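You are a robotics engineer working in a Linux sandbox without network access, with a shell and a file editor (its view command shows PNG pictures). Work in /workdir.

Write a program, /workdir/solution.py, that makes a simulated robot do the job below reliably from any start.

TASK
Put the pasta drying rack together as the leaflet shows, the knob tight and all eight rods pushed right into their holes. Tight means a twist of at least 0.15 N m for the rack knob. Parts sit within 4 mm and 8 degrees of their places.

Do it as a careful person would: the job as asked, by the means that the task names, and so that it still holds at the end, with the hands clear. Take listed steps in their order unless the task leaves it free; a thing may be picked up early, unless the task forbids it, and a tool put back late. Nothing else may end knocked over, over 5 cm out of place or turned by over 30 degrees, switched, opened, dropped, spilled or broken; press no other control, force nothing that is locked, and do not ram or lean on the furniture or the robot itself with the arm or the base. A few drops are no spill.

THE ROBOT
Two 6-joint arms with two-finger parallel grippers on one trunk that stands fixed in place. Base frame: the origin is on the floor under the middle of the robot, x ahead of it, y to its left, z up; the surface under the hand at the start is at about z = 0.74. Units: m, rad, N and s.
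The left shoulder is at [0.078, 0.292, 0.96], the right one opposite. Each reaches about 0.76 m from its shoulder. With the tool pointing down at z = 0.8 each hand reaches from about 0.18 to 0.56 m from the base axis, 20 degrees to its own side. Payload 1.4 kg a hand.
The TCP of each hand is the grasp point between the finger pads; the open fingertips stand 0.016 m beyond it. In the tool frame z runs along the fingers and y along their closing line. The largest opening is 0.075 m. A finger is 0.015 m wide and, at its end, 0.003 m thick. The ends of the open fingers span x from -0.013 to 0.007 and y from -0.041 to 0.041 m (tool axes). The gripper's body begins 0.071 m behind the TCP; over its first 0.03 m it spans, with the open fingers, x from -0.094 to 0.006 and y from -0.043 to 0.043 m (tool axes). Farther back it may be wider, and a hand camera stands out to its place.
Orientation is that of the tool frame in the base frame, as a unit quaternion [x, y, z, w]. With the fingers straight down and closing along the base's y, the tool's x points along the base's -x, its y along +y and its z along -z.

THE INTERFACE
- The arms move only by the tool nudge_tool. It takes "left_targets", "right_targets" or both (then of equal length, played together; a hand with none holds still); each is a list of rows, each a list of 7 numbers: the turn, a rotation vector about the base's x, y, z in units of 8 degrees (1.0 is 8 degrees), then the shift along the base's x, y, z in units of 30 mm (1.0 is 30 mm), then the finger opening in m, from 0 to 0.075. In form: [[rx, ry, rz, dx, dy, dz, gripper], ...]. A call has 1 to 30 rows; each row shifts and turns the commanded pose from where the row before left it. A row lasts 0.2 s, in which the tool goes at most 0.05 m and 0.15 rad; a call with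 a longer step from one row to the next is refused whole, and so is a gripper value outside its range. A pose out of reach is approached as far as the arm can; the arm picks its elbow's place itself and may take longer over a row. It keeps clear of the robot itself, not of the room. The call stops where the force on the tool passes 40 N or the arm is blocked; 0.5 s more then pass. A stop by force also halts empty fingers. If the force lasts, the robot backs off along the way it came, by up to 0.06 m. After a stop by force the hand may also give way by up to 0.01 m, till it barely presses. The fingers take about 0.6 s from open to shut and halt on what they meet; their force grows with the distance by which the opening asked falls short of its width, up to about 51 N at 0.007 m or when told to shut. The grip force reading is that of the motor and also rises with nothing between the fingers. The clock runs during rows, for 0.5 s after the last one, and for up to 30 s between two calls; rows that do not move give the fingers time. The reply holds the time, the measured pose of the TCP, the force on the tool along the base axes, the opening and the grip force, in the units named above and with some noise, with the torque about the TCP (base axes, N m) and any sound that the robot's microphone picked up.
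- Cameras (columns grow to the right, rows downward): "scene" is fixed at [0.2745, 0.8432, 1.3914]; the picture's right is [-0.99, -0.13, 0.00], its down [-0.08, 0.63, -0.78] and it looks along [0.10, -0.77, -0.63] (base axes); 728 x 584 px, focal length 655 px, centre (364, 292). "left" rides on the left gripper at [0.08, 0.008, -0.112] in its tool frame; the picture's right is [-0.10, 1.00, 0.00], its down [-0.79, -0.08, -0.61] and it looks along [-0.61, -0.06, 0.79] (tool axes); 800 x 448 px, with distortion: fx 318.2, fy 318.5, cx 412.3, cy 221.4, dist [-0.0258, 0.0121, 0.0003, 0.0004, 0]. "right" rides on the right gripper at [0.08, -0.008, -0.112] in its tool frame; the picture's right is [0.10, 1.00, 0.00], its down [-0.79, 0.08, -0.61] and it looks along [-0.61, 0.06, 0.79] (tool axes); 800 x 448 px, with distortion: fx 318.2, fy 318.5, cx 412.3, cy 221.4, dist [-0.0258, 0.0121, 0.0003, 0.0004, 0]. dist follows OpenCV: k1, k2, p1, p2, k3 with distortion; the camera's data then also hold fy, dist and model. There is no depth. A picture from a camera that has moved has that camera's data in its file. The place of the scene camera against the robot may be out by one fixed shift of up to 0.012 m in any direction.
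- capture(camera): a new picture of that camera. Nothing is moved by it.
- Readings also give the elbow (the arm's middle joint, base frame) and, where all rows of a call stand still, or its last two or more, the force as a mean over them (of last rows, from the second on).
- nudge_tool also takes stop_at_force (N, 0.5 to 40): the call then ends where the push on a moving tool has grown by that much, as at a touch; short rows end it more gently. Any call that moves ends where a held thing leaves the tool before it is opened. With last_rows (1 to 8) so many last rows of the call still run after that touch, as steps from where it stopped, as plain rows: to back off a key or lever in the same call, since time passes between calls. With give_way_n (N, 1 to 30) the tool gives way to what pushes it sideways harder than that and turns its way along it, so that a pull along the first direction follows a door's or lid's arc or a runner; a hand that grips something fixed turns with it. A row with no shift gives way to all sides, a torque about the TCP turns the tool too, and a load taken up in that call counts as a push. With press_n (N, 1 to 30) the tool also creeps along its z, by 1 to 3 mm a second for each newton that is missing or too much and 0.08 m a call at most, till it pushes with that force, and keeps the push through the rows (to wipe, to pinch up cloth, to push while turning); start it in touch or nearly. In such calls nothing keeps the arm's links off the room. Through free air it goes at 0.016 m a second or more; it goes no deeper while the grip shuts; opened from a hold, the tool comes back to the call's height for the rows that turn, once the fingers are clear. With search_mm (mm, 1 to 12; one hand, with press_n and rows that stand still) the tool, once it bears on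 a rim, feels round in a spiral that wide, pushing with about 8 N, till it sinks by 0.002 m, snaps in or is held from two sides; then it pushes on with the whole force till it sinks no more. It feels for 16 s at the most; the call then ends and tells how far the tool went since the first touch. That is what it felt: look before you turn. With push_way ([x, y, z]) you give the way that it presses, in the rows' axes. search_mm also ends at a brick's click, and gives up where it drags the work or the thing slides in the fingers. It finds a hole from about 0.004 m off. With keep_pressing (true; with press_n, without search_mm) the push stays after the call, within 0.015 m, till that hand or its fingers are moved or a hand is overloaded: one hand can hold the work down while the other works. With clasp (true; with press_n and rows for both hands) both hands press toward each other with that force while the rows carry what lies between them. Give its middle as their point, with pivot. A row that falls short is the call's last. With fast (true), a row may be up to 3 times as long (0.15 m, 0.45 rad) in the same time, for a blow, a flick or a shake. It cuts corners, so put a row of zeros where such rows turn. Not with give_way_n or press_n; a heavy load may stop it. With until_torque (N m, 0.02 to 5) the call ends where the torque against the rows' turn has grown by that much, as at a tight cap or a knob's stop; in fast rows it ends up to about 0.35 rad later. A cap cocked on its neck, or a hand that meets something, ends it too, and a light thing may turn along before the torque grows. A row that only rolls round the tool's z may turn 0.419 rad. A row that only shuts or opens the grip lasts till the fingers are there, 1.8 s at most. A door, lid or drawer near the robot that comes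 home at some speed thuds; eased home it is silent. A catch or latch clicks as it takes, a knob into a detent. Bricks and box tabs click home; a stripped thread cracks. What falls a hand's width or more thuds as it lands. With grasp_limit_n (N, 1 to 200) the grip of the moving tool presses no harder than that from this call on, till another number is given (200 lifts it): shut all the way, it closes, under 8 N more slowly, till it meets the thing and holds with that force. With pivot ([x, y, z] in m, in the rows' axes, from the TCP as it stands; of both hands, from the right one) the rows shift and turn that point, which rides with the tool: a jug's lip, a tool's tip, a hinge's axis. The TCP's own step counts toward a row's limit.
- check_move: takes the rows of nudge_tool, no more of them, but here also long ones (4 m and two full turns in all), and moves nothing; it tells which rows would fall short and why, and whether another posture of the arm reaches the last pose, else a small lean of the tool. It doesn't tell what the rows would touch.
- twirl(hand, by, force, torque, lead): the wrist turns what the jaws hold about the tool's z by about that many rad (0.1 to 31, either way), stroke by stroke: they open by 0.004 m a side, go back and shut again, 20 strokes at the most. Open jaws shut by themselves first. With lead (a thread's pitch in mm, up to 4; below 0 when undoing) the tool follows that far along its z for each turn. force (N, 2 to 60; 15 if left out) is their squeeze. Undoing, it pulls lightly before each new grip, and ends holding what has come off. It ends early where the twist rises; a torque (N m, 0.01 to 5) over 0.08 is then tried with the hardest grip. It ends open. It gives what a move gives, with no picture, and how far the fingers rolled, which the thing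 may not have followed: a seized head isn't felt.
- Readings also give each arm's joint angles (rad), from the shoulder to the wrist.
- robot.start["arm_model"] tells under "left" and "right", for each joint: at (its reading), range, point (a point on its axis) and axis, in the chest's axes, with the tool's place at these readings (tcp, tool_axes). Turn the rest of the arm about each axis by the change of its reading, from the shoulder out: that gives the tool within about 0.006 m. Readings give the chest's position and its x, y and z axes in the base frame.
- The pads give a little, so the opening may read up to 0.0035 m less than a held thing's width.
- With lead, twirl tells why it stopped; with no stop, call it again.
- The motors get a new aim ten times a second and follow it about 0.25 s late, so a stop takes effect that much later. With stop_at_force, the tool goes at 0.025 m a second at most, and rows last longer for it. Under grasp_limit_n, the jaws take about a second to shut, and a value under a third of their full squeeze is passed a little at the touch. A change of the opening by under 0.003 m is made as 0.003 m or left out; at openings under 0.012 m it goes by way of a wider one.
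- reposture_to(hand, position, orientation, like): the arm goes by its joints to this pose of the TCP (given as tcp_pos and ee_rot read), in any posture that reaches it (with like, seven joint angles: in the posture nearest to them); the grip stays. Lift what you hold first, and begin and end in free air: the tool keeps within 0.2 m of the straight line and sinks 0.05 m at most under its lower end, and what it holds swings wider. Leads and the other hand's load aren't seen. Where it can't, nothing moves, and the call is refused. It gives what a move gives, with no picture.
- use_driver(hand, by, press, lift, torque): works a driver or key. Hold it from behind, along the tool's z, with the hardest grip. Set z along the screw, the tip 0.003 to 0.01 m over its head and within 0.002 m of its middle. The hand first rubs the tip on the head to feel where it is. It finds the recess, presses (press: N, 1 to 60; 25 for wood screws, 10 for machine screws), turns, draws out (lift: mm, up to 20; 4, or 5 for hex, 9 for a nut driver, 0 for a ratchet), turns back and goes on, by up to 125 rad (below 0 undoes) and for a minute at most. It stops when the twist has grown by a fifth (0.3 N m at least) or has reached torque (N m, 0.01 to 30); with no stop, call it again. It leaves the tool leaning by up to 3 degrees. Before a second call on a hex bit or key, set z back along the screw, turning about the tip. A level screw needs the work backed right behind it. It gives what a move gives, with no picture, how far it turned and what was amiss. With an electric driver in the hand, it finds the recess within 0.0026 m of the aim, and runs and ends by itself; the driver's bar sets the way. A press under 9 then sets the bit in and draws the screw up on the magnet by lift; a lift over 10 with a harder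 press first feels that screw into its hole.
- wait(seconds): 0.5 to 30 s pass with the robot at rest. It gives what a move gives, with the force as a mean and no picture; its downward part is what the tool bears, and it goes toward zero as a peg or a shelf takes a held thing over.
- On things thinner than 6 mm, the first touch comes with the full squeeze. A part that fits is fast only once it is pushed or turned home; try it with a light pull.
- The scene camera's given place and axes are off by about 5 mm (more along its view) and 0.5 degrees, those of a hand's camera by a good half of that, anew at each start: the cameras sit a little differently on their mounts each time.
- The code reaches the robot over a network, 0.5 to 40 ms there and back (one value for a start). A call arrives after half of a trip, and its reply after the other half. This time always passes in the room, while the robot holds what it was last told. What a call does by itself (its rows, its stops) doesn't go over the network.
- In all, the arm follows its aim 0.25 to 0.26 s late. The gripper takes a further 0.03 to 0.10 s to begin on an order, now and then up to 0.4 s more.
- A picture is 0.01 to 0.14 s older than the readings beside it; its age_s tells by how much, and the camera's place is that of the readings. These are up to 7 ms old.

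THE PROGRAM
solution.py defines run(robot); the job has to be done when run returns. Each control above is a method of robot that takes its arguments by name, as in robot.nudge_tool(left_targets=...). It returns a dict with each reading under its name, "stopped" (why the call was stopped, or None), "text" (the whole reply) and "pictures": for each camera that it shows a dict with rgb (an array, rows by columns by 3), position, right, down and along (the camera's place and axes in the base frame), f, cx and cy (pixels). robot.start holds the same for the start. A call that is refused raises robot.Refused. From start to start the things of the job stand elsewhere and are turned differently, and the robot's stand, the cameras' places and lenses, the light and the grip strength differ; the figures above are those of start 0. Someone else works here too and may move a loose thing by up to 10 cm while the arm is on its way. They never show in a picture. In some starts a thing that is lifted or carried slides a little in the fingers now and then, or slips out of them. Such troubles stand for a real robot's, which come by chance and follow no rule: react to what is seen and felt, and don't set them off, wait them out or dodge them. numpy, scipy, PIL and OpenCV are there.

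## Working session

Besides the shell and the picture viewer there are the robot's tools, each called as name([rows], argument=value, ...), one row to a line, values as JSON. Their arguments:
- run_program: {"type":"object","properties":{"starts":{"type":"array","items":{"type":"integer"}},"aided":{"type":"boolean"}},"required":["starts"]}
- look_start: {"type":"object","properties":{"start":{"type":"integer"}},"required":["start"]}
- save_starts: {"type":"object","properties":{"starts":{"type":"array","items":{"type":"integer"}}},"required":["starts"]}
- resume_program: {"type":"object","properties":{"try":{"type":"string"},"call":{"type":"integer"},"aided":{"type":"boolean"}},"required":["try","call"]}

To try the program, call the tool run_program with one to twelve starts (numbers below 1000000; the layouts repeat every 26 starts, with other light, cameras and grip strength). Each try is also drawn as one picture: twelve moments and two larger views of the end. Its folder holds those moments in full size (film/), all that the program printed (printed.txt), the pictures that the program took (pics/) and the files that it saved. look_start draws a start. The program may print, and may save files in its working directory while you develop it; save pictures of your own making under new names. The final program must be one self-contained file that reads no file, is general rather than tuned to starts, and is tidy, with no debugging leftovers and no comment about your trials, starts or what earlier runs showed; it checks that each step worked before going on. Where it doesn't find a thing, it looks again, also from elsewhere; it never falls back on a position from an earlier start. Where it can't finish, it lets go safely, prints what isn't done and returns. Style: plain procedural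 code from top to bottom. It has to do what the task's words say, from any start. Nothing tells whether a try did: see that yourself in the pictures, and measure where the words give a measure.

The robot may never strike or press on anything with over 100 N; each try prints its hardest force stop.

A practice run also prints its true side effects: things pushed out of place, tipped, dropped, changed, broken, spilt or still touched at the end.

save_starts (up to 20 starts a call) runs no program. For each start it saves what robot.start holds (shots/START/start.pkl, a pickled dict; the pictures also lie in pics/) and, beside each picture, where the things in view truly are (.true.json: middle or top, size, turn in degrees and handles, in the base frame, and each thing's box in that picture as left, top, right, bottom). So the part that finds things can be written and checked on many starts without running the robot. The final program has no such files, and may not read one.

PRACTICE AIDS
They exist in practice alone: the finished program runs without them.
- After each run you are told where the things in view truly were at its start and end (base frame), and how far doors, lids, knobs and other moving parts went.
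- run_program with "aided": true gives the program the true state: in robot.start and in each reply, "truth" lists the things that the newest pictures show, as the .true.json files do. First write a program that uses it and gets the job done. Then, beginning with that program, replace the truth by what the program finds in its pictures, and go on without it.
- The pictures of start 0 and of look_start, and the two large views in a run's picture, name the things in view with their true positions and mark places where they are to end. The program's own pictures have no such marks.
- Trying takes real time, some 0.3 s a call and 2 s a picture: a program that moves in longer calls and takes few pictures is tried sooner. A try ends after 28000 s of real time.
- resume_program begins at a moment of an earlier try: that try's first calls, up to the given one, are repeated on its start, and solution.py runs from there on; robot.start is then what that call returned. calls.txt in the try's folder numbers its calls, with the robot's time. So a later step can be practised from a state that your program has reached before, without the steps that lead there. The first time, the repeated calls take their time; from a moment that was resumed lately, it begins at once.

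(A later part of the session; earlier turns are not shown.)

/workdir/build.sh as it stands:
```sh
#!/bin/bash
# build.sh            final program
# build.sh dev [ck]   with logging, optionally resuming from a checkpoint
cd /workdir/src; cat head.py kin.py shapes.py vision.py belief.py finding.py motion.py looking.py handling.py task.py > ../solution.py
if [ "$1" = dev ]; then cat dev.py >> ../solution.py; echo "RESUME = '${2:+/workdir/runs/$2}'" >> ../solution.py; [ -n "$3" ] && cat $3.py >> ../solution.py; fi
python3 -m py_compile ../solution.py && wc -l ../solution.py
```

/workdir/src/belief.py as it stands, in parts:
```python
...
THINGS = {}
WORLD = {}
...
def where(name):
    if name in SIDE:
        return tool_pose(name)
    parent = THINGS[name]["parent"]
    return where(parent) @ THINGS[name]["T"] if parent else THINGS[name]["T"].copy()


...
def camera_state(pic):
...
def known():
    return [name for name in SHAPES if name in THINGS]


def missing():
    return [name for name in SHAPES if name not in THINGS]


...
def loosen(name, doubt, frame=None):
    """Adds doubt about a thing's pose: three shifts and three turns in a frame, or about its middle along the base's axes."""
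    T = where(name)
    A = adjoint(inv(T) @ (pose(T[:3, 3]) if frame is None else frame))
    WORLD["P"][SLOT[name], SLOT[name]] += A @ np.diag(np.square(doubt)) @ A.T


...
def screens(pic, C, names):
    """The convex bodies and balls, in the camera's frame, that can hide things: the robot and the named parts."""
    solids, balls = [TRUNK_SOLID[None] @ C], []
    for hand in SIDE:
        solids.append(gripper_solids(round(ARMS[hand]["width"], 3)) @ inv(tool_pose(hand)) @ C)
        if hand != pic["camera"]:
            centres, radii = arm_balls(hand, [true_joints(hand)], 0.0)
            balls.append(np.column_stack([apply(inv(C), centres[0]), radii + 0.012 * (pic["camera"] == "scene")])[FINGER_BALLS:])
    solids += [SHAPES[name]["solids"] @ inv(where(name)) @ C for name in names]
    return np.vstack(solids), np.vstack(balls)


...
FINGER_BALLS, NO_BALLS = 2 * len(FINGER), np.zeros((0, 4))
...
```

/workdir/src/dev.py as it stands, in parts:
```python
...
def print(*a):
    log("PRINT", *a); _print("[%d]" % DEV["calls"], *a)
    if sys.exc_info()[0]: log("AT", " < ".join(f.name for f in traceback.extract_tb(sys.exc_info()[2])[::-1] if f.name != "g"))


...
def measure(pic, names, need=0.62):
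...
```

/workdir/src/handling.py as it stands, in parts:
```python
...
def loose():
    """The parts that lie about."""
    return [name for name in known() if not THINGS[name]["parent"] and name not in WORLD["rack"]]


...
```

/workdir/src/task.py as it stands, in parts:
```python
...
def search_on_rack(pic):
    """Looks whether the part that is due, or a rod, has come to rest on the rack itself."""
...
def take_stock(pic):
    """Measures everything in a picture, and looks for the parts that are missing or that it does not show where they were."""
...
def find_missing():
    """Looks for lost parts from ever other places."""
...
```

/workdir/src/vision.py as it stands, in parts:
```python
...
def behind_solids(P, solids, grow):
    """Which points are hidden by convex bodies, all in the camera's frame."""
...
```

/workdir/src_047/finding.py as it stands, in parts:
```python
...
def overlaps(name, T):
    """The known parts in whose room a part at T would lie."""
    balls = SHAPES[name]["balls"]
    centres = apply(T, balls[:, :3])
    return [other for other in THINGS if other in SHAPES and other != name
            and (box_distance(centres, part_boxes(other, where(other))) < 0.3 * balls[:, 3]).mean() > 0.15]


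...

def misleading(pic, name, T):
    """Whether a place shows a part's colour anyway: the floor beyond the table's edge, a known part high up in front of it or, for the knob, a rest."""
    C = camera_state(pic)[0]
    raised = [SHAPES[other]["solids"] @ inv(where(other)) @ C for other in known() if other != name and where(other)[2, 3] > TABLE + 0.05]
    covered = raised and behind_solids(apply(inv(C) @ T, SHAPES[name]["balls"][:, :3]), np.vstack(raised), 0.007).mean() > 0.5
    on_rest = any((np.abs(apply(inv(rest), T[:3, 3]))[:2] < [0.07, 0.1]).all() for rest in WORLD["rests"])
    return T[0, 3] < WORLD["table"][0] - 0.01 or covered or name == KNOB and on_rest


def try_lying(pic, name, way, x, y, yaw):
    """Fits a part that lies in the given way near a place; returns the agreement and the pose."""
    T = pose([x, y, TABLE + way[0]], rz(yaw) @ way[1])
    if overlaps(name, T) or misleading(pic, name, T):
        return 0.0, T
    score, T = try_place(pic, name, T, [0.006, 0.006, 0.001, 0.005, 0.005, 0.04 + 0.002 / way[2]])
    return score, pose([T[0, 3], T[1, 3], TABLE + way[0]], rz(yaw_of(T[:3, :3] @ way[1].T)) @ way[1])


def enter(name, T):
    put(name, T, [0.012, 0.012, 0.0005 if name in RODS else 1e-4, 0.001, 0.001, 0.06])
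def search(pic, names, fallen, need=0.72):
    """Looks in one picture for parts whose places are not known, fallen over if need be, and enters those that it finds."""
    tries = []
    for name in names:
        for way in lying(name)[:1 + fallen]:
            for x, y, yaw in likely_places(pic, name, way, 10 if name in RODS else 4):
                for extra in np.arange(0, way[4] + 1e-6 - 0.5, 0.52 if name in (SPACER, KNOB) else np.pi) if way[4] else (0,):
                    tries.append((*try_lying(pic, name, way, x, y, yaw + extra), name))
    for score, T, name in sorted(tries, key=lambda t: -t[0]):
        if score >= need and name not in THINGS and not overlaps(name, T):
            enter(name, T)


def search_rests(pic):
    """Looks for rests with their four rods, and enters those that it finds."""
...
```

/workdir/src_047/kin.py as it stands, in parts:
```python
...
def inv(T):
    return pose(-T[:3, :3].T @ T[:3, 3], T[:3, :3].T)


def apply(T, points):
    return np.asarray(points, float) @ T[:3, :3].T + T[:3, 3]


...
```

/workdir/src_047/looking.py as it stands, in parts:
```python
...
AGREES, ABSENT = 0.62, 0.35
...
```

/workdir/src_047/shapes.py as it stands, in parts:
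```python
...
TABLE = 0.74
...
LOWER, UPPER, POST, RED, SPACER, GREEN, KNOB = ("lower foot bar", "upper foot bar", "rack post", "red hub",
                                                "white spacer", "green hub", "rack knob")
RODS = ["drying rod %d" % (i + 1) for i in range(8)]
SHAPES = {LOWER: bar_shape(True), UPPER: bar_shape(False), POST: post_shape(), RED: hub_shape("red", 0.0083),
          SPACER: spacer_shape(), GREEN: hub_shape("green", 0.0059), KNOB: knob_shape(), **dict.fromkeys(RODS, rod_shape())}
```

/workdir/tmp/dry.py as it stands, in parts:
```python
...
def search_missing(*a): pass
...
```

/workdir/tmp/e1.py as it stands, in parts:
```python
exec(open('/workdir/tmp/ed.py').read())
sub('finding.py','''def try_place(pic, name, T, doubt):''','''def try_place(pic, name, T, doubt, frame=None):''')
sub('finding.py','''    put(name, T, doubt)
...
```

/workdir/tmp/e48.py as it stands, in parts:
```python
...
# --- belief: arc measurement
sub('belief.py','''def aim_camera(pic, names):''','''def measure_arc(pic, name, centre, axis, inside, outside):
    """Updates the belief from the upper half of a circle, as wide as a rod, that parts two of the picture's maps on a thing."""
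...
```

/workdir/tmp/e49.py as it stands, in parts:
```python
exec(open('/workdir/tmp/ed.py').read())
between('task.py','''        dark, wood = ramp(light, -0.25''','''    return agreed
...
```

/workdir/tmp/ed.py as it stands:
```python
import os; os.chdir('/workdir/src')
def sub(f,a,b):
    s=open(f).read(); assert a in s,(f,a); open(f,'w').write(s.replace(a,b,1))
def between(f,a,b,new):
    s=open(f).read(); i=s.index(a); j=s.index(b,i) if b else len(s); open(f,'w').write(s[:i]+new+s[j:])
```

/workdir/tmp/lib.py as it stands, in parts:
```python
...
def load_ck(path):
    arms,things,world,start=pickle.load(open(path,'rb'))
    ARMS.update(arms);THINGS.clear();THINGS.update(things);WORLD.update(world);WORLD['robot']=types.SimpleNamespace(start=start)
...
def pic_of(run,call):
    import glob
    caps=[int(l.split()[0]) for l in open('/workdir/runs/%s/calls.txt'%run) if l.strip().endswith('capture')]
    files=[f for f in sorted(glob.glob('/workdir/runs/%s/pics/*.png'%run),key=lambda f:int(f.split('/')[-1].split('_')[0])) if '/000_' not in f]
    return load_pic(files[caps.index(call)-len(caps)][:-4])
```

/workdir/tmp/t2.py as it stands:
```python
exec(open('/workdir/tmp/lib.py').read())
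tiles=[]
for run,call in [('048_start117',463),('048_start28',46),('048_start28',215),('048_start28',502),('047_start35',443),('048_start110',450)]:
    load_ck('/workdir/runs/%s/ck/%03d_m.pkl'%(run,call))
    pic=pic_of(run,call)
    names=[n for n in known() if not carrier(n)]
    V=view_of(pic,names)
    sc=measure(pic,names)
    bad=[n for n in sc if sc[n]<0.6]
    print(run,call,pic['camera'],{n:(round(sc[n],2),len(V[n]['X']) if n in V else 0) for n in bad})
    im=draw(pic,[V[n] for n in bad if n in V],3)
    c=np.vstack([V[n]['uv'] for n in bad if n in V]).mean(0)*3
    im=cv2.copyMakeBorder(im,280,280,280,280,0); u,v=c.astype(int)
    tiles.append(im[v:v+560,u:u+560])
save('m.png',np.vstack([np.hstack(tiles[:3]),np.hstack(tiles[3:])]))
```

View /workdir/tmp/m.png

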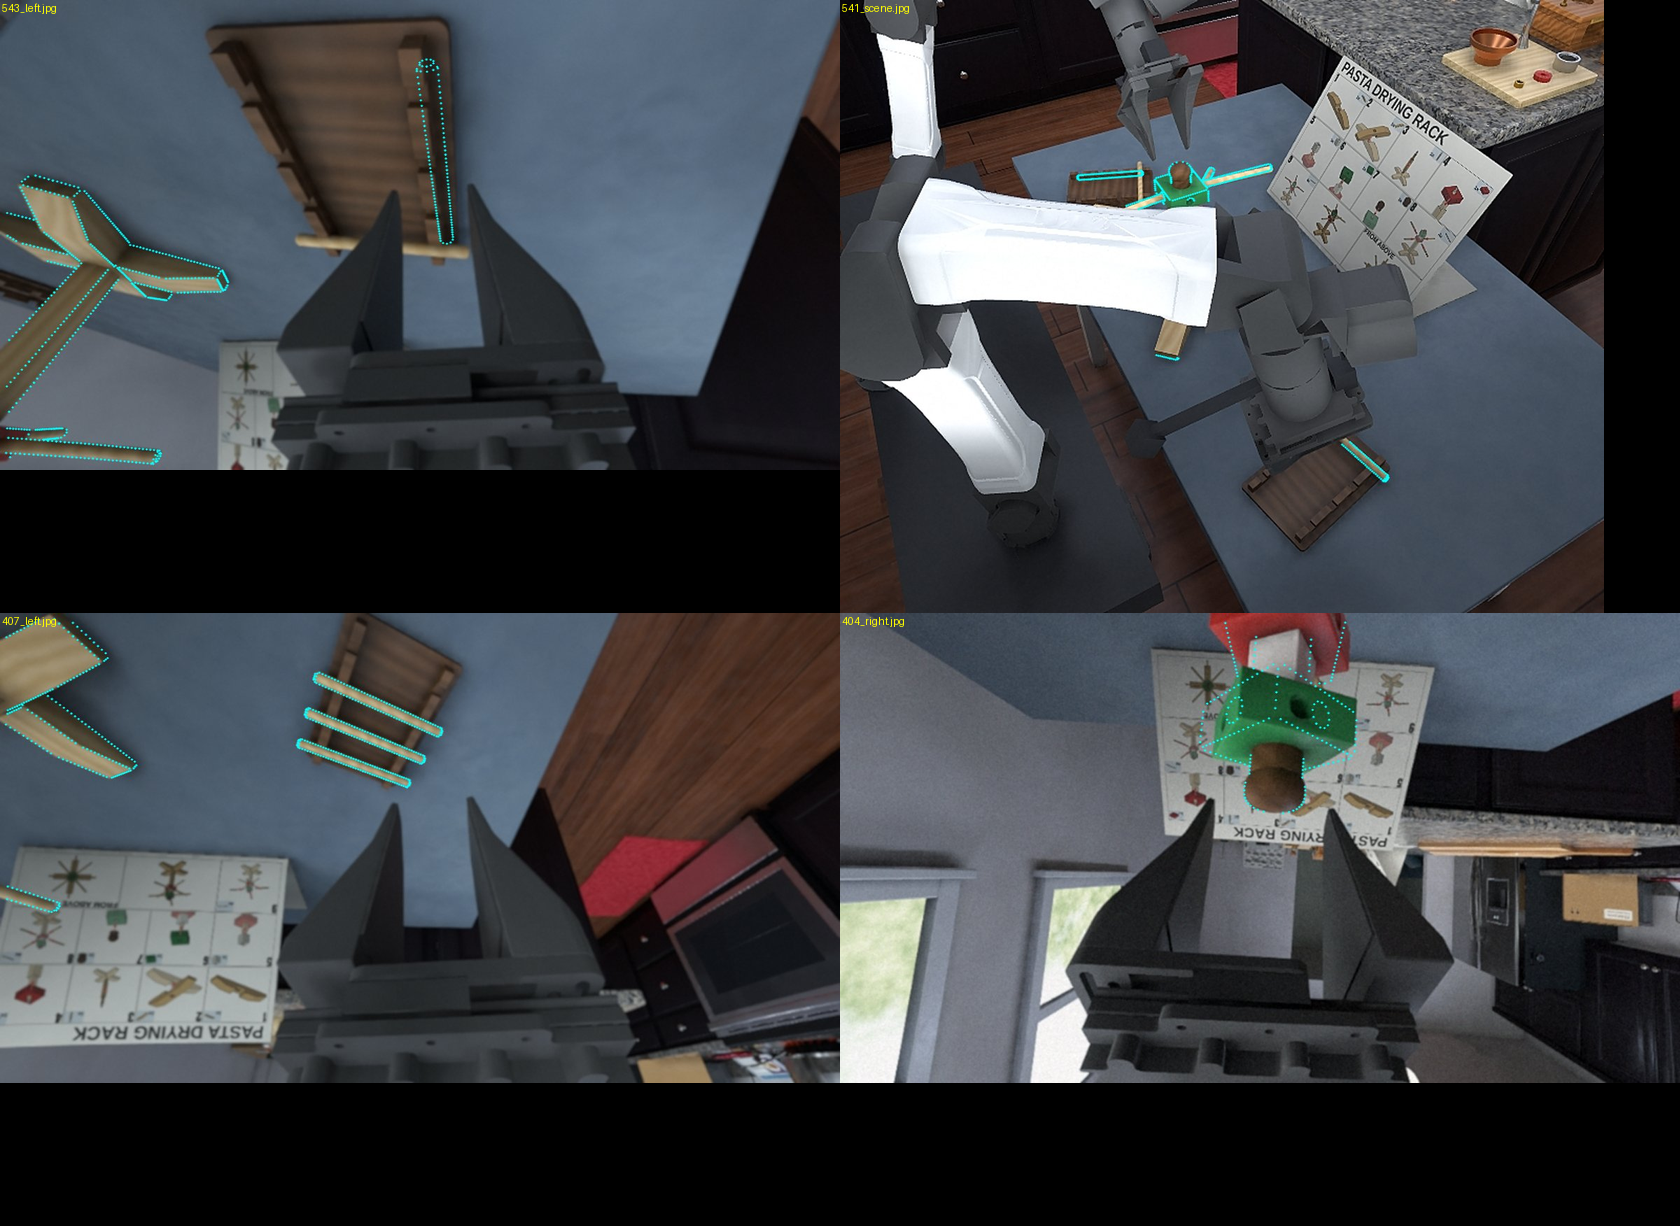

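```bash
cd /workdir; sed -i "s/('047_start35',443)/('048_start117',474)/" tmp/t2.py; OMP_NUM_THREADS=1 python3 tmp/t2.py; grep -n -B12 -A3 "enter r4" runs/047_start35/log.txt | cut -c1-200
```

```text
048_start117 463 scene {'drying rod 5': (0.5, 82), 'drying rod 6': (0.41, 87), 'drying rod 7': (0.43, 106)}
048_start28 46 scene {'drying rod 6': (0.36, 113), 'drying rod 7': (0.02, 72), 'drying rod 8': (0.05, 40)}
048_start28 215 scene {'drying rod 6': (0.01, 58)}
048_start28 502 scene {'red hub': (0.33, 32), 'green hub': (0.35, 122), 'drying rod 5': (0.4, 114), 'drying rod 8': (0.49, 86)}
048_start117 474 scene {'drying rod 5': (0.45, 106)}
048_start110 450 left {'drying rod 6': (0.53, 111)}
1-[0 0s|0] SURVEY
2-[0 0s|7]   enter r1 [ 522.4 -439.2  759. ] [-93.4  49.7  93.4]
3-[0 0s|7]   enter r2 [ 487.3 -462.8  759. ] [-93.4  49.7  93.4]
4-[0 0s|7]   enter r3 [ 452.1 -486.4  759. ] [-93.4  49.7  93.4]
5:[0 0s|7]   enter r4 [ 417. -510.  759.] [-93.4  49.7  93.4]
6-[0 0s|7]   enter r5 [596.7 295.6 759. ] [-83.3  59.   83.3]
7-[0 0s|7]   enter r6 [556.8 281.5 759. ] [-83.3  59.   83.3]
8-[0 0s|7]   enter r7 [516.8 267.5 759. ] [-83.3  59.   83.3]
--
428-[437 641s|1221]   see left r8 0.88/1.2 r7 0.87/1.3 r6 0.89/1.5 r5 0.84/1.5 | 
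429-[437 641s|1221] STEP
430-[438 641s|1222]   see scene LO 0.98/0.1 UP 0.94/0.1 PO 0.76/0.1 RE 0.93/0.1 GR 0.91/0.1 KN 0.89/0.3 r1 0.89/0.0 r2 0.88/0.0 r3 0.90/0.0 r4 0.66/0.0 r5 0.87/0.1 r6 0.83/0.1 r7 0.86/0.1 | 
431-[438 641s|1222] PICK r4 
432-[439 645s|1228] TAKE_HOLD right r4 [ -7.5   0.  -25.7] [ 0. 70.  0.]
433-[441 647s|1232]   see right r4 0.46/0.7 r3 0.83/0.7 r2 0.85/0.7 r1 0.86/0.7 | 
434-[441 647s|1232] FORGET r4
435-[441 647s|1232] PRINT Setback: the drying rod 4 is not where it was
436-[441 647s|1232] AT confirm < reach_for < take_hold < pick < fetch < work_on_rods < next_step < next_step < work
437-[441 647s|1232] GET_CLEAR
438-[442 647s|1234]   see left LO 0.96/1.2 UP 0.97/1.3 r5 0.84/0.7 r6 0.82/0.6 r7 0.87/0.6 | 
439-[443 647s|1241]   see right r1 0.81/0.3 r2 0.83/0.3 r3 0.85/0.2 | 
440:[443 647s|1245]   enter r4 [ 415. -511.  759.] [-93.8  49.4  93.8]
441-[443 647s|1245]   see right r4 0.90/0.3 | 
442-[443 647s|1245] STEP
443-[444 647s|1250]   see scene LO 0.98/0.9 UP 0.94/0.9 PO 0.72/1.4 RE 0.93/1.6 GR 0.92/1.9 KN 0.80/1.9 r1 0.87/0.1 r2 0.89/0.0 r3 0.88/0.0 r4 0.88/0.1 r5 0.87/0.1 r6 0.89/0.1 r7 0.87/0.1 | 
```

View /workdir/tmp/m.png

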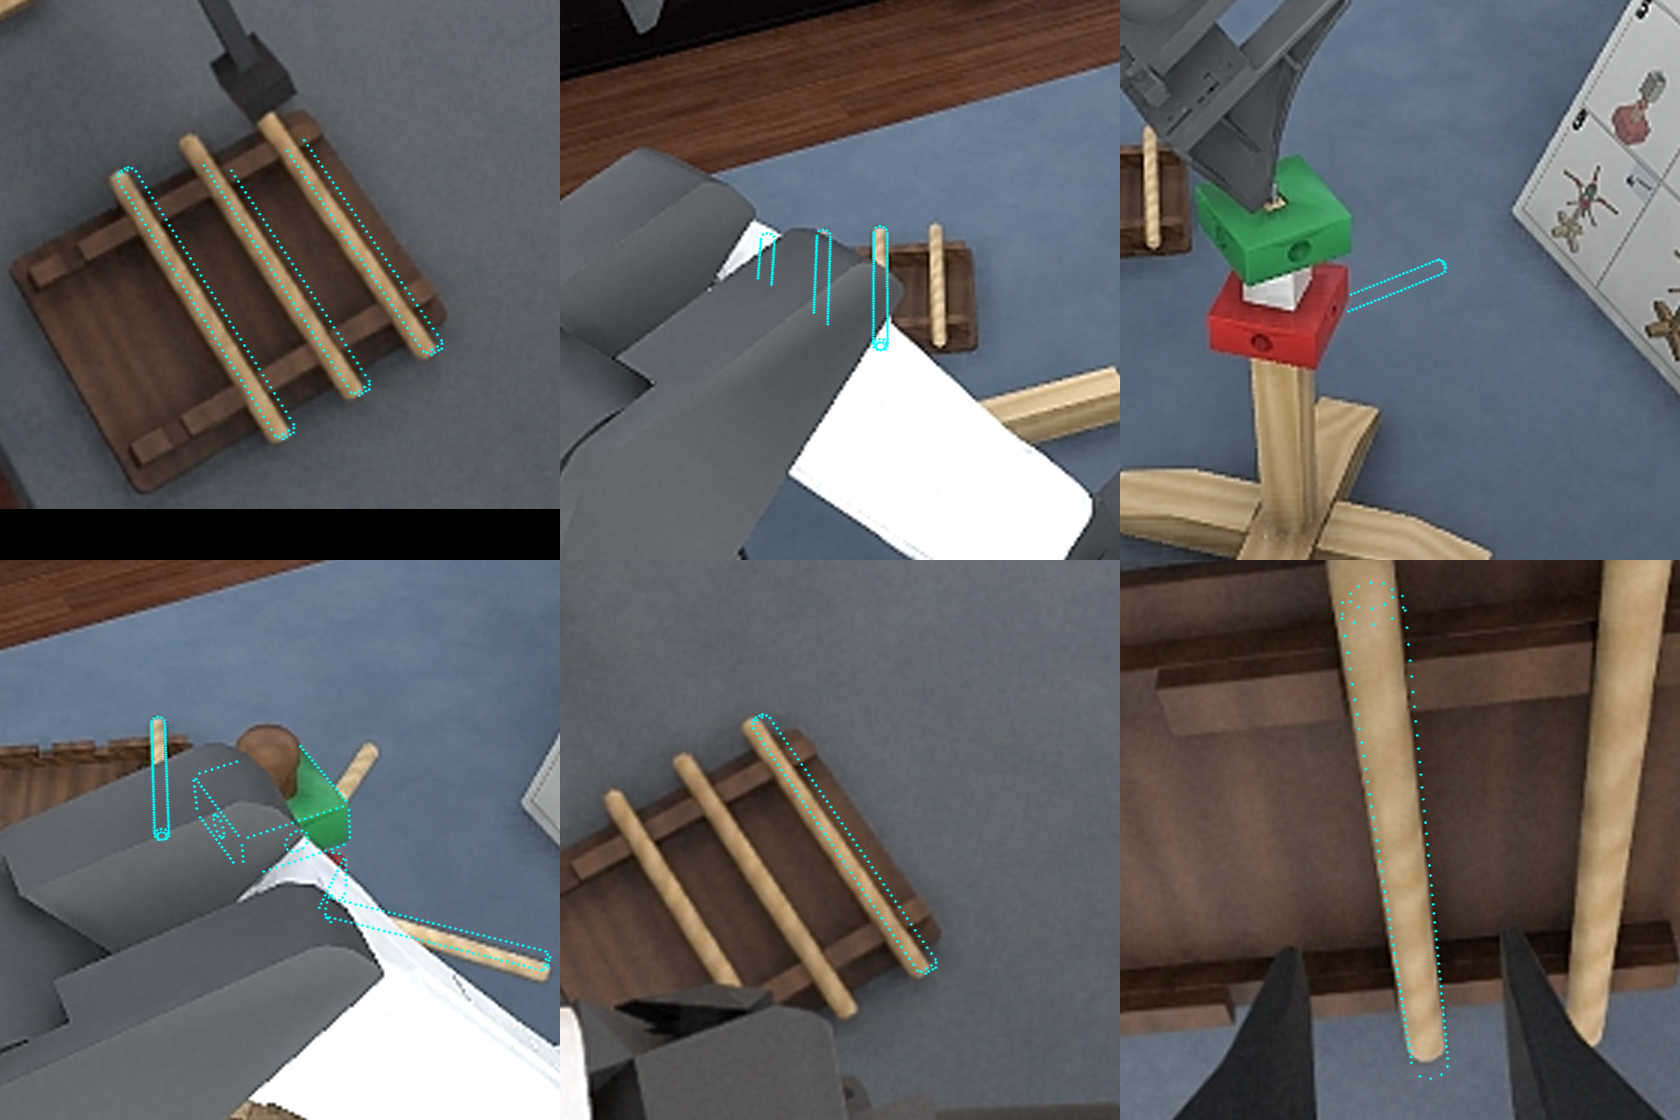

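```bash
cd /workdir; cat > tmp/e50.py <<'EOF'
exec(open('/workdir/tmp/ed.py').read())
sub('belief.py','''            balls.append(np.column_stack([apply(inv(C), centres[0]), radii + 0.012 * (pic["camera"] == "scene")])[FINGER_BALLS:])''',
'''            radii = radii + (pic["camera"] == "scene") * np.where(radii > 0.04, 0.035, 0.012)
            balls.append(np.column_stack([apply(inv(C), centres[0]), radii])[FINGER_BALLS:])''')
between('finding.py','def misleading(pic, name, T):','def try_lying(','''def misleading(pic, name, T):
    """Whether a place shows a part's colour anyway: the floor beyond the table's edge, or a known part high up in front of it."""
    C = camera_state(pic)[0]
    raised = [SHAPES[other]["solids"] @ inv(where(other)) @ C for other in known() if other != name and where(other)[2, 3] > TABLE + 0.05]
    covered = raised and behind_solids(apply(inv(C) @ T, SHAPES[name]["balls"][:, :3]), np.vstack(raised), 0.007).mean() > 0.5
    return T[0, 3] < WORLD["table"][0] - 0.01 or covered


def suits_rests(name, T):
    """The rests are brown wood too: the knob is not looked for on one, nor a rod along a ridge. A rod lies high only on a rest."""
    on_rests = [inv(rest) @ T for rest in WORLD["rests"]]
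    on_rests = [L for L in on_rests if (np.abs(L[:2, 3]) < np.add([0.06, 0.09], 0.01 * (name == KNOB))).all()]
    if name in RODS and len(WORLD["rests"]) == 2:
        along_ridge = any(abs(L[0, 2]) < 0.5 and abs(L[0, 3]) > 0.03 for L in on_rests)
        return bool(on_rests) == (T[2, 3] > TABLE + 0.012) and not along_ridge
    return name != KNOB or not on_rests


''')
sub('finding.py','    if overlaps(name, T) or misleading(pic, name, T):','    if overlaps(name, T) or misleading(pic, name, T) or not suits_rests(name, T):')
sub('finding.py','''        if score >= need and name not in THINGS and not overlaps(name, T):
            enter(name, T)
''','''        if score >= need and name not in THINGS and not overlaps(name, T):
            enter(name, T)
            if name in RODS and T[2, 3] > TABLE + 0.012:
                loosen(name, [0, 0, 0.003, 0.05, 0.05, 0])
''')
EOF
python3 tmp/e50.py; cat > tmp/t3.py <<'EOF'
exec(open('/workdir/tmp/lib.py').read())
_enter=enter
def enter(n,T): print('   enter',n,(T[:3,3]*1e3).round(1)); _enter(n,T)
for run,call in [('048_start117',463),('048_start28',46),('048_start28',502),('048_start117',474),('048_start110',451),('048_start28',546)]:
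    load_ck('/workdir/runs/%s/ck/%03d_m.pkl'%(run,call))
    pic=pic_of(run,call)
    print(run,call); t=time.time(); take_stock(pic); print('  ',[(r[-1],(where(r)[:3,3]*1e3).round(0).tolist()) for r in RODS if r in loose()],missing(),round(time.time()-t,1))
EOF
OMP_NUM_THREADS=1 python3 tmp/t3.py;  OMP_NUM_THREADS=1 python3 tmp/t2.py
```

```text
048_start117 463
   enter drying rod 6 [ 467.2 -284.6  759. ]
   [('1', [584.0, 440.0, 759.0]), ('2', [542.0, 443.0, 759.0]), ('3', [499.0, 447.0, 759.0]), ('5', [556.0, -286.0, 760.0]), ('6', [467.0, -285.0, 759.0]), ('7', [471.0, -285.0, 759.0])] [] 6.0
048_start28 46
   [('1', [486.0, -357.0, 759.0]), ('2', [445.0, -367.0, 759.0]), ('3', [403.0, -376.0, 759.0]), ('4', [362.0, -386.0, 759.0]), ('5', [466.0, 352.0, 759.0]), ('6', [427.0, 367.0, 759.0]), ('7', [387.0, 383.0, 759.0]), ('8', [348.0, 399.0, 759.0])] [] 0.2
048_start28 502
   [('1', [485.0, -358.0, 759.0]), ('5', [465.0, 351.0, 759.0])] [] 0.2
048_start117 474
   [('1', [584.0, 440.0, 759.0]), ('2', [542.0, 444.0, 759.0]), ('3', [499.0, 447.0, 759.0]), ('5', [555.0, -285.0, 760.0]), ('6', [472.0, -281.0, 745.0]), ('7', [467.0, -284.0, 759.0])] [] 0.3
048_start110 451
   enter drying rod 6 [547.4 386.8 759. ]
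   [('1', [470.0, -335.0, 759.0]), ('2', [428.0, -338.0, 760.0]), ('5', [590.0, 391.0, 760.0]), ('6', [547.0, 388.0, 760.0])] [] 2.4
048_start28 546
   [('1', [484.0, -358.0, 759.0])] ['drying rod 5'] 2.2
048_start117 463 scene {'drying rod 5': (0.5, 82), 'drying rod 6': (0.41, 87), 'drying rod 7': (0.43, 106)}
048_start28 46 scene {}Traceback (most recent call last):
  File "/workdir/tmp/t2.py", line 12, in <module>
    c=np.vstack([V[n]['uv'] for n in bad if n in V]).mean(0)*3
      ~~~~~~~~~^^^^^^^^^^^^^^^^^^^^^^^^^^^^^^^^^^^^^
    return _nx.concatenate(arrs, 0, dtype=dtype, casting=casting)
           ~~~~~~~~~~~~~~~^^^^^^^^^^^^^^^^^^^^^^^^^^^^^^^^^^^^^^^
ValueError: need at least one array to concatenate
```

```bash
cd /workdir; cat > tmp/e51.py <<'EOF'
exec(open('/workdir/tmp/ed.py').read())
between('task.py','''    doubtful = {name: THINGS.pop(name) for name in loose() if scores.get(name, 1) < 0.45}''','''def find_missing():''','''    nudged = [name for name in loose() if scores.get(name, 1) < AGREES]
    for name in nudged:
        loosen(name, [0.004, 0.004, 0, 0, 0, 0.04])
    again = measure(pic, nudged, 0.75)
    doubtful = {name: THINGS.pop(name) for name in nudged if scores[name] < 0.45 and again.get(name, 1) < 0.75}
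    if WORLD["rack"]:
        search_on_rack(pic)
    search_missing(pic, True)
    THINGS.update({name: thing for name, thing in doubtful.items() if name not in THINGS and not overlaps(name, thing["T"])})


''')
EOF
python3 tmp/e51.py; OMP_NUM_THREADS=1 python3 tmp/t3.py; for d in runs/048_*; do grep -h "check_rods" $d/log.txt | tail -1 | cut -c1-220; done
```

```text
048_start117 463
   [('1', [584.0, 440.0, 759.0]), ('2', [542.0, 443.0, 759.0]), ('3', [499.0, 447.0, 759.0]), ('5', [551.0, -286.0, 760.0]), ('6', [509.0, -283.0, 759.0]), ('7', [467.0, -285.0, 759.0])] [] 0.3
048_start28 46
   [('1', [486.0, -357.0, 759.0]), ('2', [445.0, -367.0, 759.0]), ('3', [403.0, -376.0, 759.0]), ('4', [362.0, -386.0, 759.0]), ('5', [466.0, 352.0, 759.0]), ('6', [427.0, 367.0, 759.0]), ('7', [387.0, 383.0, 759.0]), ('8', [348.0, 399.0, 759.0])] [] 0.2
048_start28 502
   [('1', [485.0, -358.0, 759.0]), ('5', [465.0, 351.0, 759.0])] [] 0.1
048_start117 474
   [('1', [584.0, 440.0, 759.0]), ('2', [542.0, 444.0, 759.0]), ('3', [499.0, 447.0, 759.0]), ('5', [551.0, -284.0, 760.0]), ('6', [472.0, -281.0, 745.0]), ('7', [467.0, -284.0, 759.0])] [] 0.3
048_start110 451
   enter drying rod 6 [547.4 386.8 759. ]
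   [('1', [470.0, -335.0, 759.0]), ('2', [428.0, -338.0, 760.0]), ('5', [590.0, 391.0, 760.0]), ('6', [547.0, 388.0, 760.0])] [] 2.5
048_start28 546
   [('1', [484.0, -358.0, 759.0])] ['drying rod 5'] 2.2
[563 836s|1662]   check_rods r4 18.8 off 2.3 | r8 18.4 off 4.3 | r3 18.3 off 4.7 | r7 18.8 off 4.1 | r2 19.3 off 4.5 | r6 18.8 off 4.3 | r1 17.3 off 4.0 | r5 18.9 off 3.3
[561 842s|1680]   check_rods r8 18.2 off 3.5 | r4 17.6 off 5.4 | r7 18.8 off 3.2 | r3 18.5 off 4.6 | r6 19.3 off 4.6 | r2 18.4 off 4.6 | r5 18.1 off 4.3 | r1 18.3 off 3.2
[628 901s|1754]   check_rods r4 18.5 off 4.4 | r8 18.5 off 4.2 | r3 18.4 off 4.0 | r7 18.3 off 4.7 | r2 19.1 off 3.0 | r6 18.7 off 4.0 | r1 18.4 off 3.1 | r5 18.6 off 2.8
[598 850s|1724]   check_rods r8 18.8 off 3.0 | r4 18.1 off 4.5 | r7 18.8 off 4.0 | r3 18.1 off 4.6 | r6 18.8 off 4.1 | r2 18.4 off 3.9 | r5 18.1 off 4.2 | r1 18.4 off 2.6
[650 905s|1767]   check_rods r4 20.5 off 4.2 | r8 17.5 off 4.9 | r3 18.4 off 4.0 | r7 18.3 off 5.3 | r2 18.8 off 4.3 | r6 18.1 off 4.1 | r1 18.3 off 3.5 | r5 19.2 off 2.2
[570 857s|1660]   check_rods r4 18.4 off 4.3 | r7 17.7 off 4.4 | r3 18.5 off 4.0 | r8 18.1 off 4.4 | r2 18.7 off 4.0 | r6 18.5 off 4.0 | r1 17.5 off 3.4 | r5 18.4 off 3.2
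[638 932s|1841]   check_rods r4 18.6 off 3.7 | r8 18.0 off 4.4 | r3 18.6 off 4.5 | r7 18.8 off 4.2 | r2 18.6 off 4.3 | r5 18.3 off 4.2 | r1 18.3 off 3.3 | r6 18.4 off 3.0
[563 826s|1670]   check_rods r3 19.9 off 5.0 | r8 18.4 off 4.2 | r4 17.8 off 5.0 | r7 18.6 off 3.8 | r2 19.0 off 4.6 | r6 18.6 off 4.0 | r1 17.9 off 3.1 | r5 19.5 off 4.4
[591 832s|1658]   check_rods r8 18.1 off 4.2 | r4 18.7 off 4.2 | r7 18.1 off 4.4 | r3 18.6 off 4.4 | r6 20.9 off 4.6 | r2 18.7 off 4.0 | r5 18.4 off 3.0 | r1 18.7 off 3.2
[529 819s|1660]   check_rods r8 20.0 off 3.8 | r4 19.0 off 4.0 | r7 18.5 off 4.9 | r2 18.5 off 3.8 | r6 18.7 off 2.5 | r3 18.6 off 3.2
[617 886s|1778]   check_rods r4 18.6 off 4.4 | r8 18.2 off 4.6 | r3 19.0 off 4.4 | r7 18.2 off 3.8 | r2 18.9 off 4.1 | r6 18.6 off 3.8 | r1 18.4 off 2.7 | r5 18.9 off 3.2
[583 851s|1609]   check_rods r4 21.0 off 5.8 | r8 18.5 off 4.7 | r3 21.1 off 5.3 | r7 18.9 off 4.2 | r2 18.9 off 4.1 | r6 18.4 off 3.8 | r1 18.4 off 2.8 | r5 18.6 off 4.1
```

```bash
cd /workdir; awk '/PUSH_PAIR/{n++} n==4' runs/048_start115/log.txt | grep -v "  see " | cut -c1-230 | head -60
```

```text
[598 843s|1621] PUSH_PAIR
[599 848s|1627]   move left miss [ 0.9  1.9 -1.5] F[-2.2, 0.5, -0.1] M0.02 w8.6 | r1 [ -1.7  -1.6 -26.9]
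[600 848s|1631]   search_in_hand (np.False_, '[-20.7  -0.   17.1] [  0.1 -64.6   0.2]')
[601 848s|1633]   search_in_hand (np.False_, '[-20.6  -0.   17. ] [  0.1 -64.6   0.2]')
[601 848s|1633]   sight_tip r1 0.95 [  0.6  -1.6 -27.3]
[602 855s|1642]   move right miss [ 1.  -1.8  1.4] F[2.7, 1.2, 1.6] M-0.01 w8.6 | r1 [  0.7  -1.4 -26.8] r5 [  1.9   1.6 -26.7]
[604 855s|1645]   sight_tip r5 0.95 [  1.9   2.1 -26.1]
[605 857s|1647]   move left miss [-0.4  0.1 -0.5] F[-2.0, 0.5, -1.9] M-0.03 w8.6 right miss [ 0.3  1.  -1.5] F[-4.9, -2.3, -3.1] M0.02 w8.6 | r1 [-0.3  0.5 -7.1] r5 [-1.5  0.2 -6. ]
[606 857s|1649]   sight_tip r1 0.96 [-0.5  0.6 -7.8]
[607 857s|1651]   sight_tip r5 0.97 [-1.3  0.4 -6.7]
[608 859s|1653]   move left miss [-0.8  1.  -0.3] F[-0.5, 0.9, -0.5] M-0.05 w8.6 right miss [0.2 1.7 0.5] F[2.0, -0.4, 0.4] M0.06 w8.6 | r1 [-0.6  1.3 -6.2] r5 [ 0.2  0.3 -3. ]
[609 859s|1654]   move left miss [-1.2 -0.1 -0.7] F[-2.6, 2.1, -1.5] M-0.06 w8.6 right miss [-1.5  1.  -0.7] F[-3.2, 0.0, -1.9] M0.00 w8.6 | r1 [-1.   1.2 -5.5] r5 [-1.1 -2.2 -3.9]
[610 859s|1655]   sight_tip r1 0.96 [-0.6  1.4 -6.3]
[611 859s|1658]   sight_tip r5 0.97 [-0.5 -2.  -4.2]
[612 861s|1660]   move left miss [-1.1  0.4 -0.3] F[-1.6, 0.6, -0.7] M-0.03 w8.6 right miss [-0.9  0.6  0.2] F[0.5, 0.5, -0.7] M0.06 w8.6 | r1 [-0.5  1.1 -5.9] r5 [ 0.  -0.8 -5.2]
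[613 862s|1662]   move left miss [-0.4  0.2  0.3] F[-2.2, 0.9, -1.2] M-0.02 w8.6 right miss [ 0.3 -0.1  0. ] F[-0.3, -0.1, 1.0] M0.00 w8.6 | r1 [ 0.2  0.4 -5.7] r5 [ 0.1  0.7 -5.5]
[614 863s|1667]   move left miss [ 0.2  4.3 -0.9] F[-3.3, 1.0, -1.5] M-0.05 w8.6 right miss [ 0.9 -3.7  0.5] F[-2.1, -2.8, -1.4] M0.05 w8.6 | r1 [-2.2 -1.1 -0.4] r5 [-0.   1.6  0.3]
[615 864s|1673]   move left miss [-0.4  2.7 -1.6] F[-0.7, 1.8, 0.3] M-0.04 w8.6 right miss [ 0.2 -1.3  0.7] F[-2.2, -2.8, -0.4] M0.04 w8.6 | r1 [-2.4 -0.5  7.2] r5 [0.5 0.4 8.7]
[616 865s|1677]   move left miss [-0.5  0.8 -1.4] F[-1.9, 2.3, -0.8] M0.01 w8.6 right miss [0.  0.4 0.2] F[0.7, -2.1, 1.4] M0.00 w8.6 | r1 [-2.1  0.6  7.3] r5 [ 0.1  0.1 10. ]
[617 866s|1680]   move left miss [-0.2  2.1 -2.1] F[-4.2, 6.5, -2.4] M-0.07 w8.6 right miss [ 1.4  0.6 -0.3] F[-1.7, -5.9, 0.7] M0.02 w8.6 | r1 [-2.5 -1.   6.2] r5 [-0.2  1.6 11.6]
[618 868s|1683]   move left miss [ 0.4  1.6 -2.3] F[-2.6, 6.3, 0.4] M0.03 w8.6 right miss [ 0.4 -0.4 -0.1] F[4.2, -5.0, 1.0] M0.01 w8.6 | r1 [-2.6 -0.7  5.7] r5 [-0.1  0.8 12.2]
[619 869s|1687]   move left miss [ 0.4  1.  -2. ] F[1.4, 8.0, 2.0] M-0.02 w8.6 right miss [ 0.5 -0.6  0. ] F[-1.8, -9.3, -3.0] M-0.07 w8.6 | r1 [-2.4 -1.   5.7] r5 [-0.3  0.5 12.5]
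[620 870s|1690]   move left miss [ 0.4  1.  -2. ] F[-0.4, 10.0, 0.0] M0.00 w8.6 right miss [ 0.3 -0.7 -0.1] F[3.8, -8.1, 2.5] M-0.05 w8.6 | r1 [-2.4 -1.2  5.6] r5 [-0.1  1.  12.9]
[621 871s|1693]   move left miss [ 0.9  1.5 -1.7] F[1.4, 2.8, 0.8] M0.00 w8.6 right miss [ 0.3 -0.1 -0.1] F[0.1, -3.7, -0.9] M-0.02 w8.6 | r1 [-2.2 -1.5  5.1] r5 [ 0.2  0.4 13.8]
[622 871s|1695]   sight_tip r1 0.96 [-3.7 -2.  -4.4]
[623 871s|1698]   sight_tip r5 0.97 [-0.2  0.3 19.4]
[624 873s|1701]   move left miss [ 0.1 -0.   0. ] F[0.7, 1.4, 0.5] M0.01 w8.6 right miss [-0.5  0.2  0.6] F[2.0, -1.5, 0.2] M-0.05 w8.6 | r1 [-4.1 -1.9 -3.2] r5 [ 0.4 -0.6 19.6]
[625 874s|1704]   move left miss [ 1.   0.2 -1.1] F[0.4, -1.2, -1.4] M-0.02 w8.6 | r1 [-1.  -1.1 -7.2] r5 [ 0.4 -0.5 19.7]
[626 874s|1706]   sight_tip r1 0.96 [-0.4 -2.1 -2.1]
[627 876s|1710]   move left miss [ 0.8 -1.5  0.5] F[-1.5, -0.2, -1.1] M0.04 w8.6 | r1 [ 0.8 -1.  -3.3] r5 [ 0.3  0.7 14.8]
[628 876s|1713]   move left miss [ 1.6 -0.4  0.5] F[0.8, -0.8, -0.2] M0.02 w8.6 | r1 [ 0.9 -1.8 -4.7] r5 [ 0.3  0.7 14.8]
[629 876s|1715]   sight_tip r1 0.96 [ 1.1 -1.8 -3.7]
[630 878s|1719]   move left miss [1.9 0.3 0.7] F[1.8, -2.5, 0.4] M-0.02 w8.6 | r1 [ 0.8 -2.1 -5.2] r5 [ 0.6  0.8 14.3]
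[631 878s|1720]   move left miss [-0.2  0.7 -0.1] F[1.3, 0.1, -0.3] M0.01 w8.6 | r1 [-0.5  0.1 -6.8] r5 [ 0.7  0.9 14.3]
[632 880s|1725]   move left miss [0.2 1.  0.4] F[-1.1, 0.7, 0.3] M0.00 w8.6 | r1 [ 0.6 -0.7  3. ] r5 [ 0.7  0.9 14.3]
[633 881s|1728]   move left miss [ 1.  -0.2  0.7] F[-1.2, 0.7, 0.1] M-0.03 w8.6 | r1 [ 1.1 -1.2 10.3] r5 [ 0.7  0.8 14.3]
[634 882s|1731]   move left miss [ 0.8 -3.5  0.1] F[2.8, 1.0, 2.6] M-0.04 w8.6 right miss [ 1.2  2.3 -0.2] F[-0.8, -2.2, -0.1] M0.00 w8.6 | r1 [ 0.9 -0.7 14.9] r5 [ 0.3  1.1 17.7]
[635 883s|1735]   move left miss [0.3 0.8 0.1] F[-2.2, 4.8, -0.4] M-0.07 w8.6 right miss [ 0.8 -1.6  0.8] F[-0.1, -4.5, -0.7] M0.05 w8.6 | r1 [ 0.3 -1.2 15.1] r5 [ 0.7  1.3 17. ]
[636 884s|1738]   move left miss [1.1 1.2 0.1] F[-3.0, 8.5, -1.1] M-0.07 w8.6 right miss [ 0.9 -1.4  0.6] F[0.7, -6.7, 0.0] M-0.04 w8.6 | r1 [-0.4 -1.3 14.9] r5 [ 0.1  1.1 16.5]
[637 886s|1741]   move left miss [ 1.   1.3 -0.6] F[0.7, 7.7, 3.1] M-0.05 w8.6 right miss [ 1.5 -1.1 -0.1] F[2.3, -7.1, 1.3] M0.03 w8.6 | r1 [-0.8 -2.  14.6] r5 [-0.5  2.  16.3]
[638 887s|1745]   move left miss [ 1.1  1.  -0.7] F[1.0, 9.7, 3.5] M-0.02 w8.6 right miss [ 1.6 -1.2 -0.5] F[0.2, -10.1, -0.5] M-0.10 w8.6 | r1 [-0.8 -2.  14.6] r5 [-1.   1.8 16. ]
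[639 888s|1748]   move left miss [ 0.4 -0.5  0.5] F[1.2, 2.1, -1.2] M-0.01 w8.6 right miss [-0.4  0.9 -0.2] F[3.0, -1.4, 0.5] M-0.07 w8.6 | r1 [ 0.9 -0.3 16.1] r5 [ 0.4 -0.4 18. ]
[643 890s|1753]   check_rods r4 18.2 off 3.7 | r8 18.7 off 4.0 | r3 18.5 off 3.3 | r7 18.2 off 3.8 | r2 18.3 off 4.1 | r6 18.8 off 3.6 | r1 18.4 off 3.5 | r5 19.0 off 1.8
[643 890s|1753] STEP
[644 890s|1754] INSPECT
[650 905s|1767]   check_rods r4 20.5 off 4.2 | r8 17.5 off 4.9 | r3 18.4 off 4.0 | r7 18.3 off 5.3 | r2 18.8 off 4.3 | r6 18.1 off 4.1 | r1 18.3 off 3.5 | r5 19.2 off 2.2
[650 905s|1767] PRINT The rack is together, its knob tight and its eight rods home.
[651 909s|1770] END
```

```bash
cd /workdir; ./build.sh dev
```

```text
2868 ../solution.py
```

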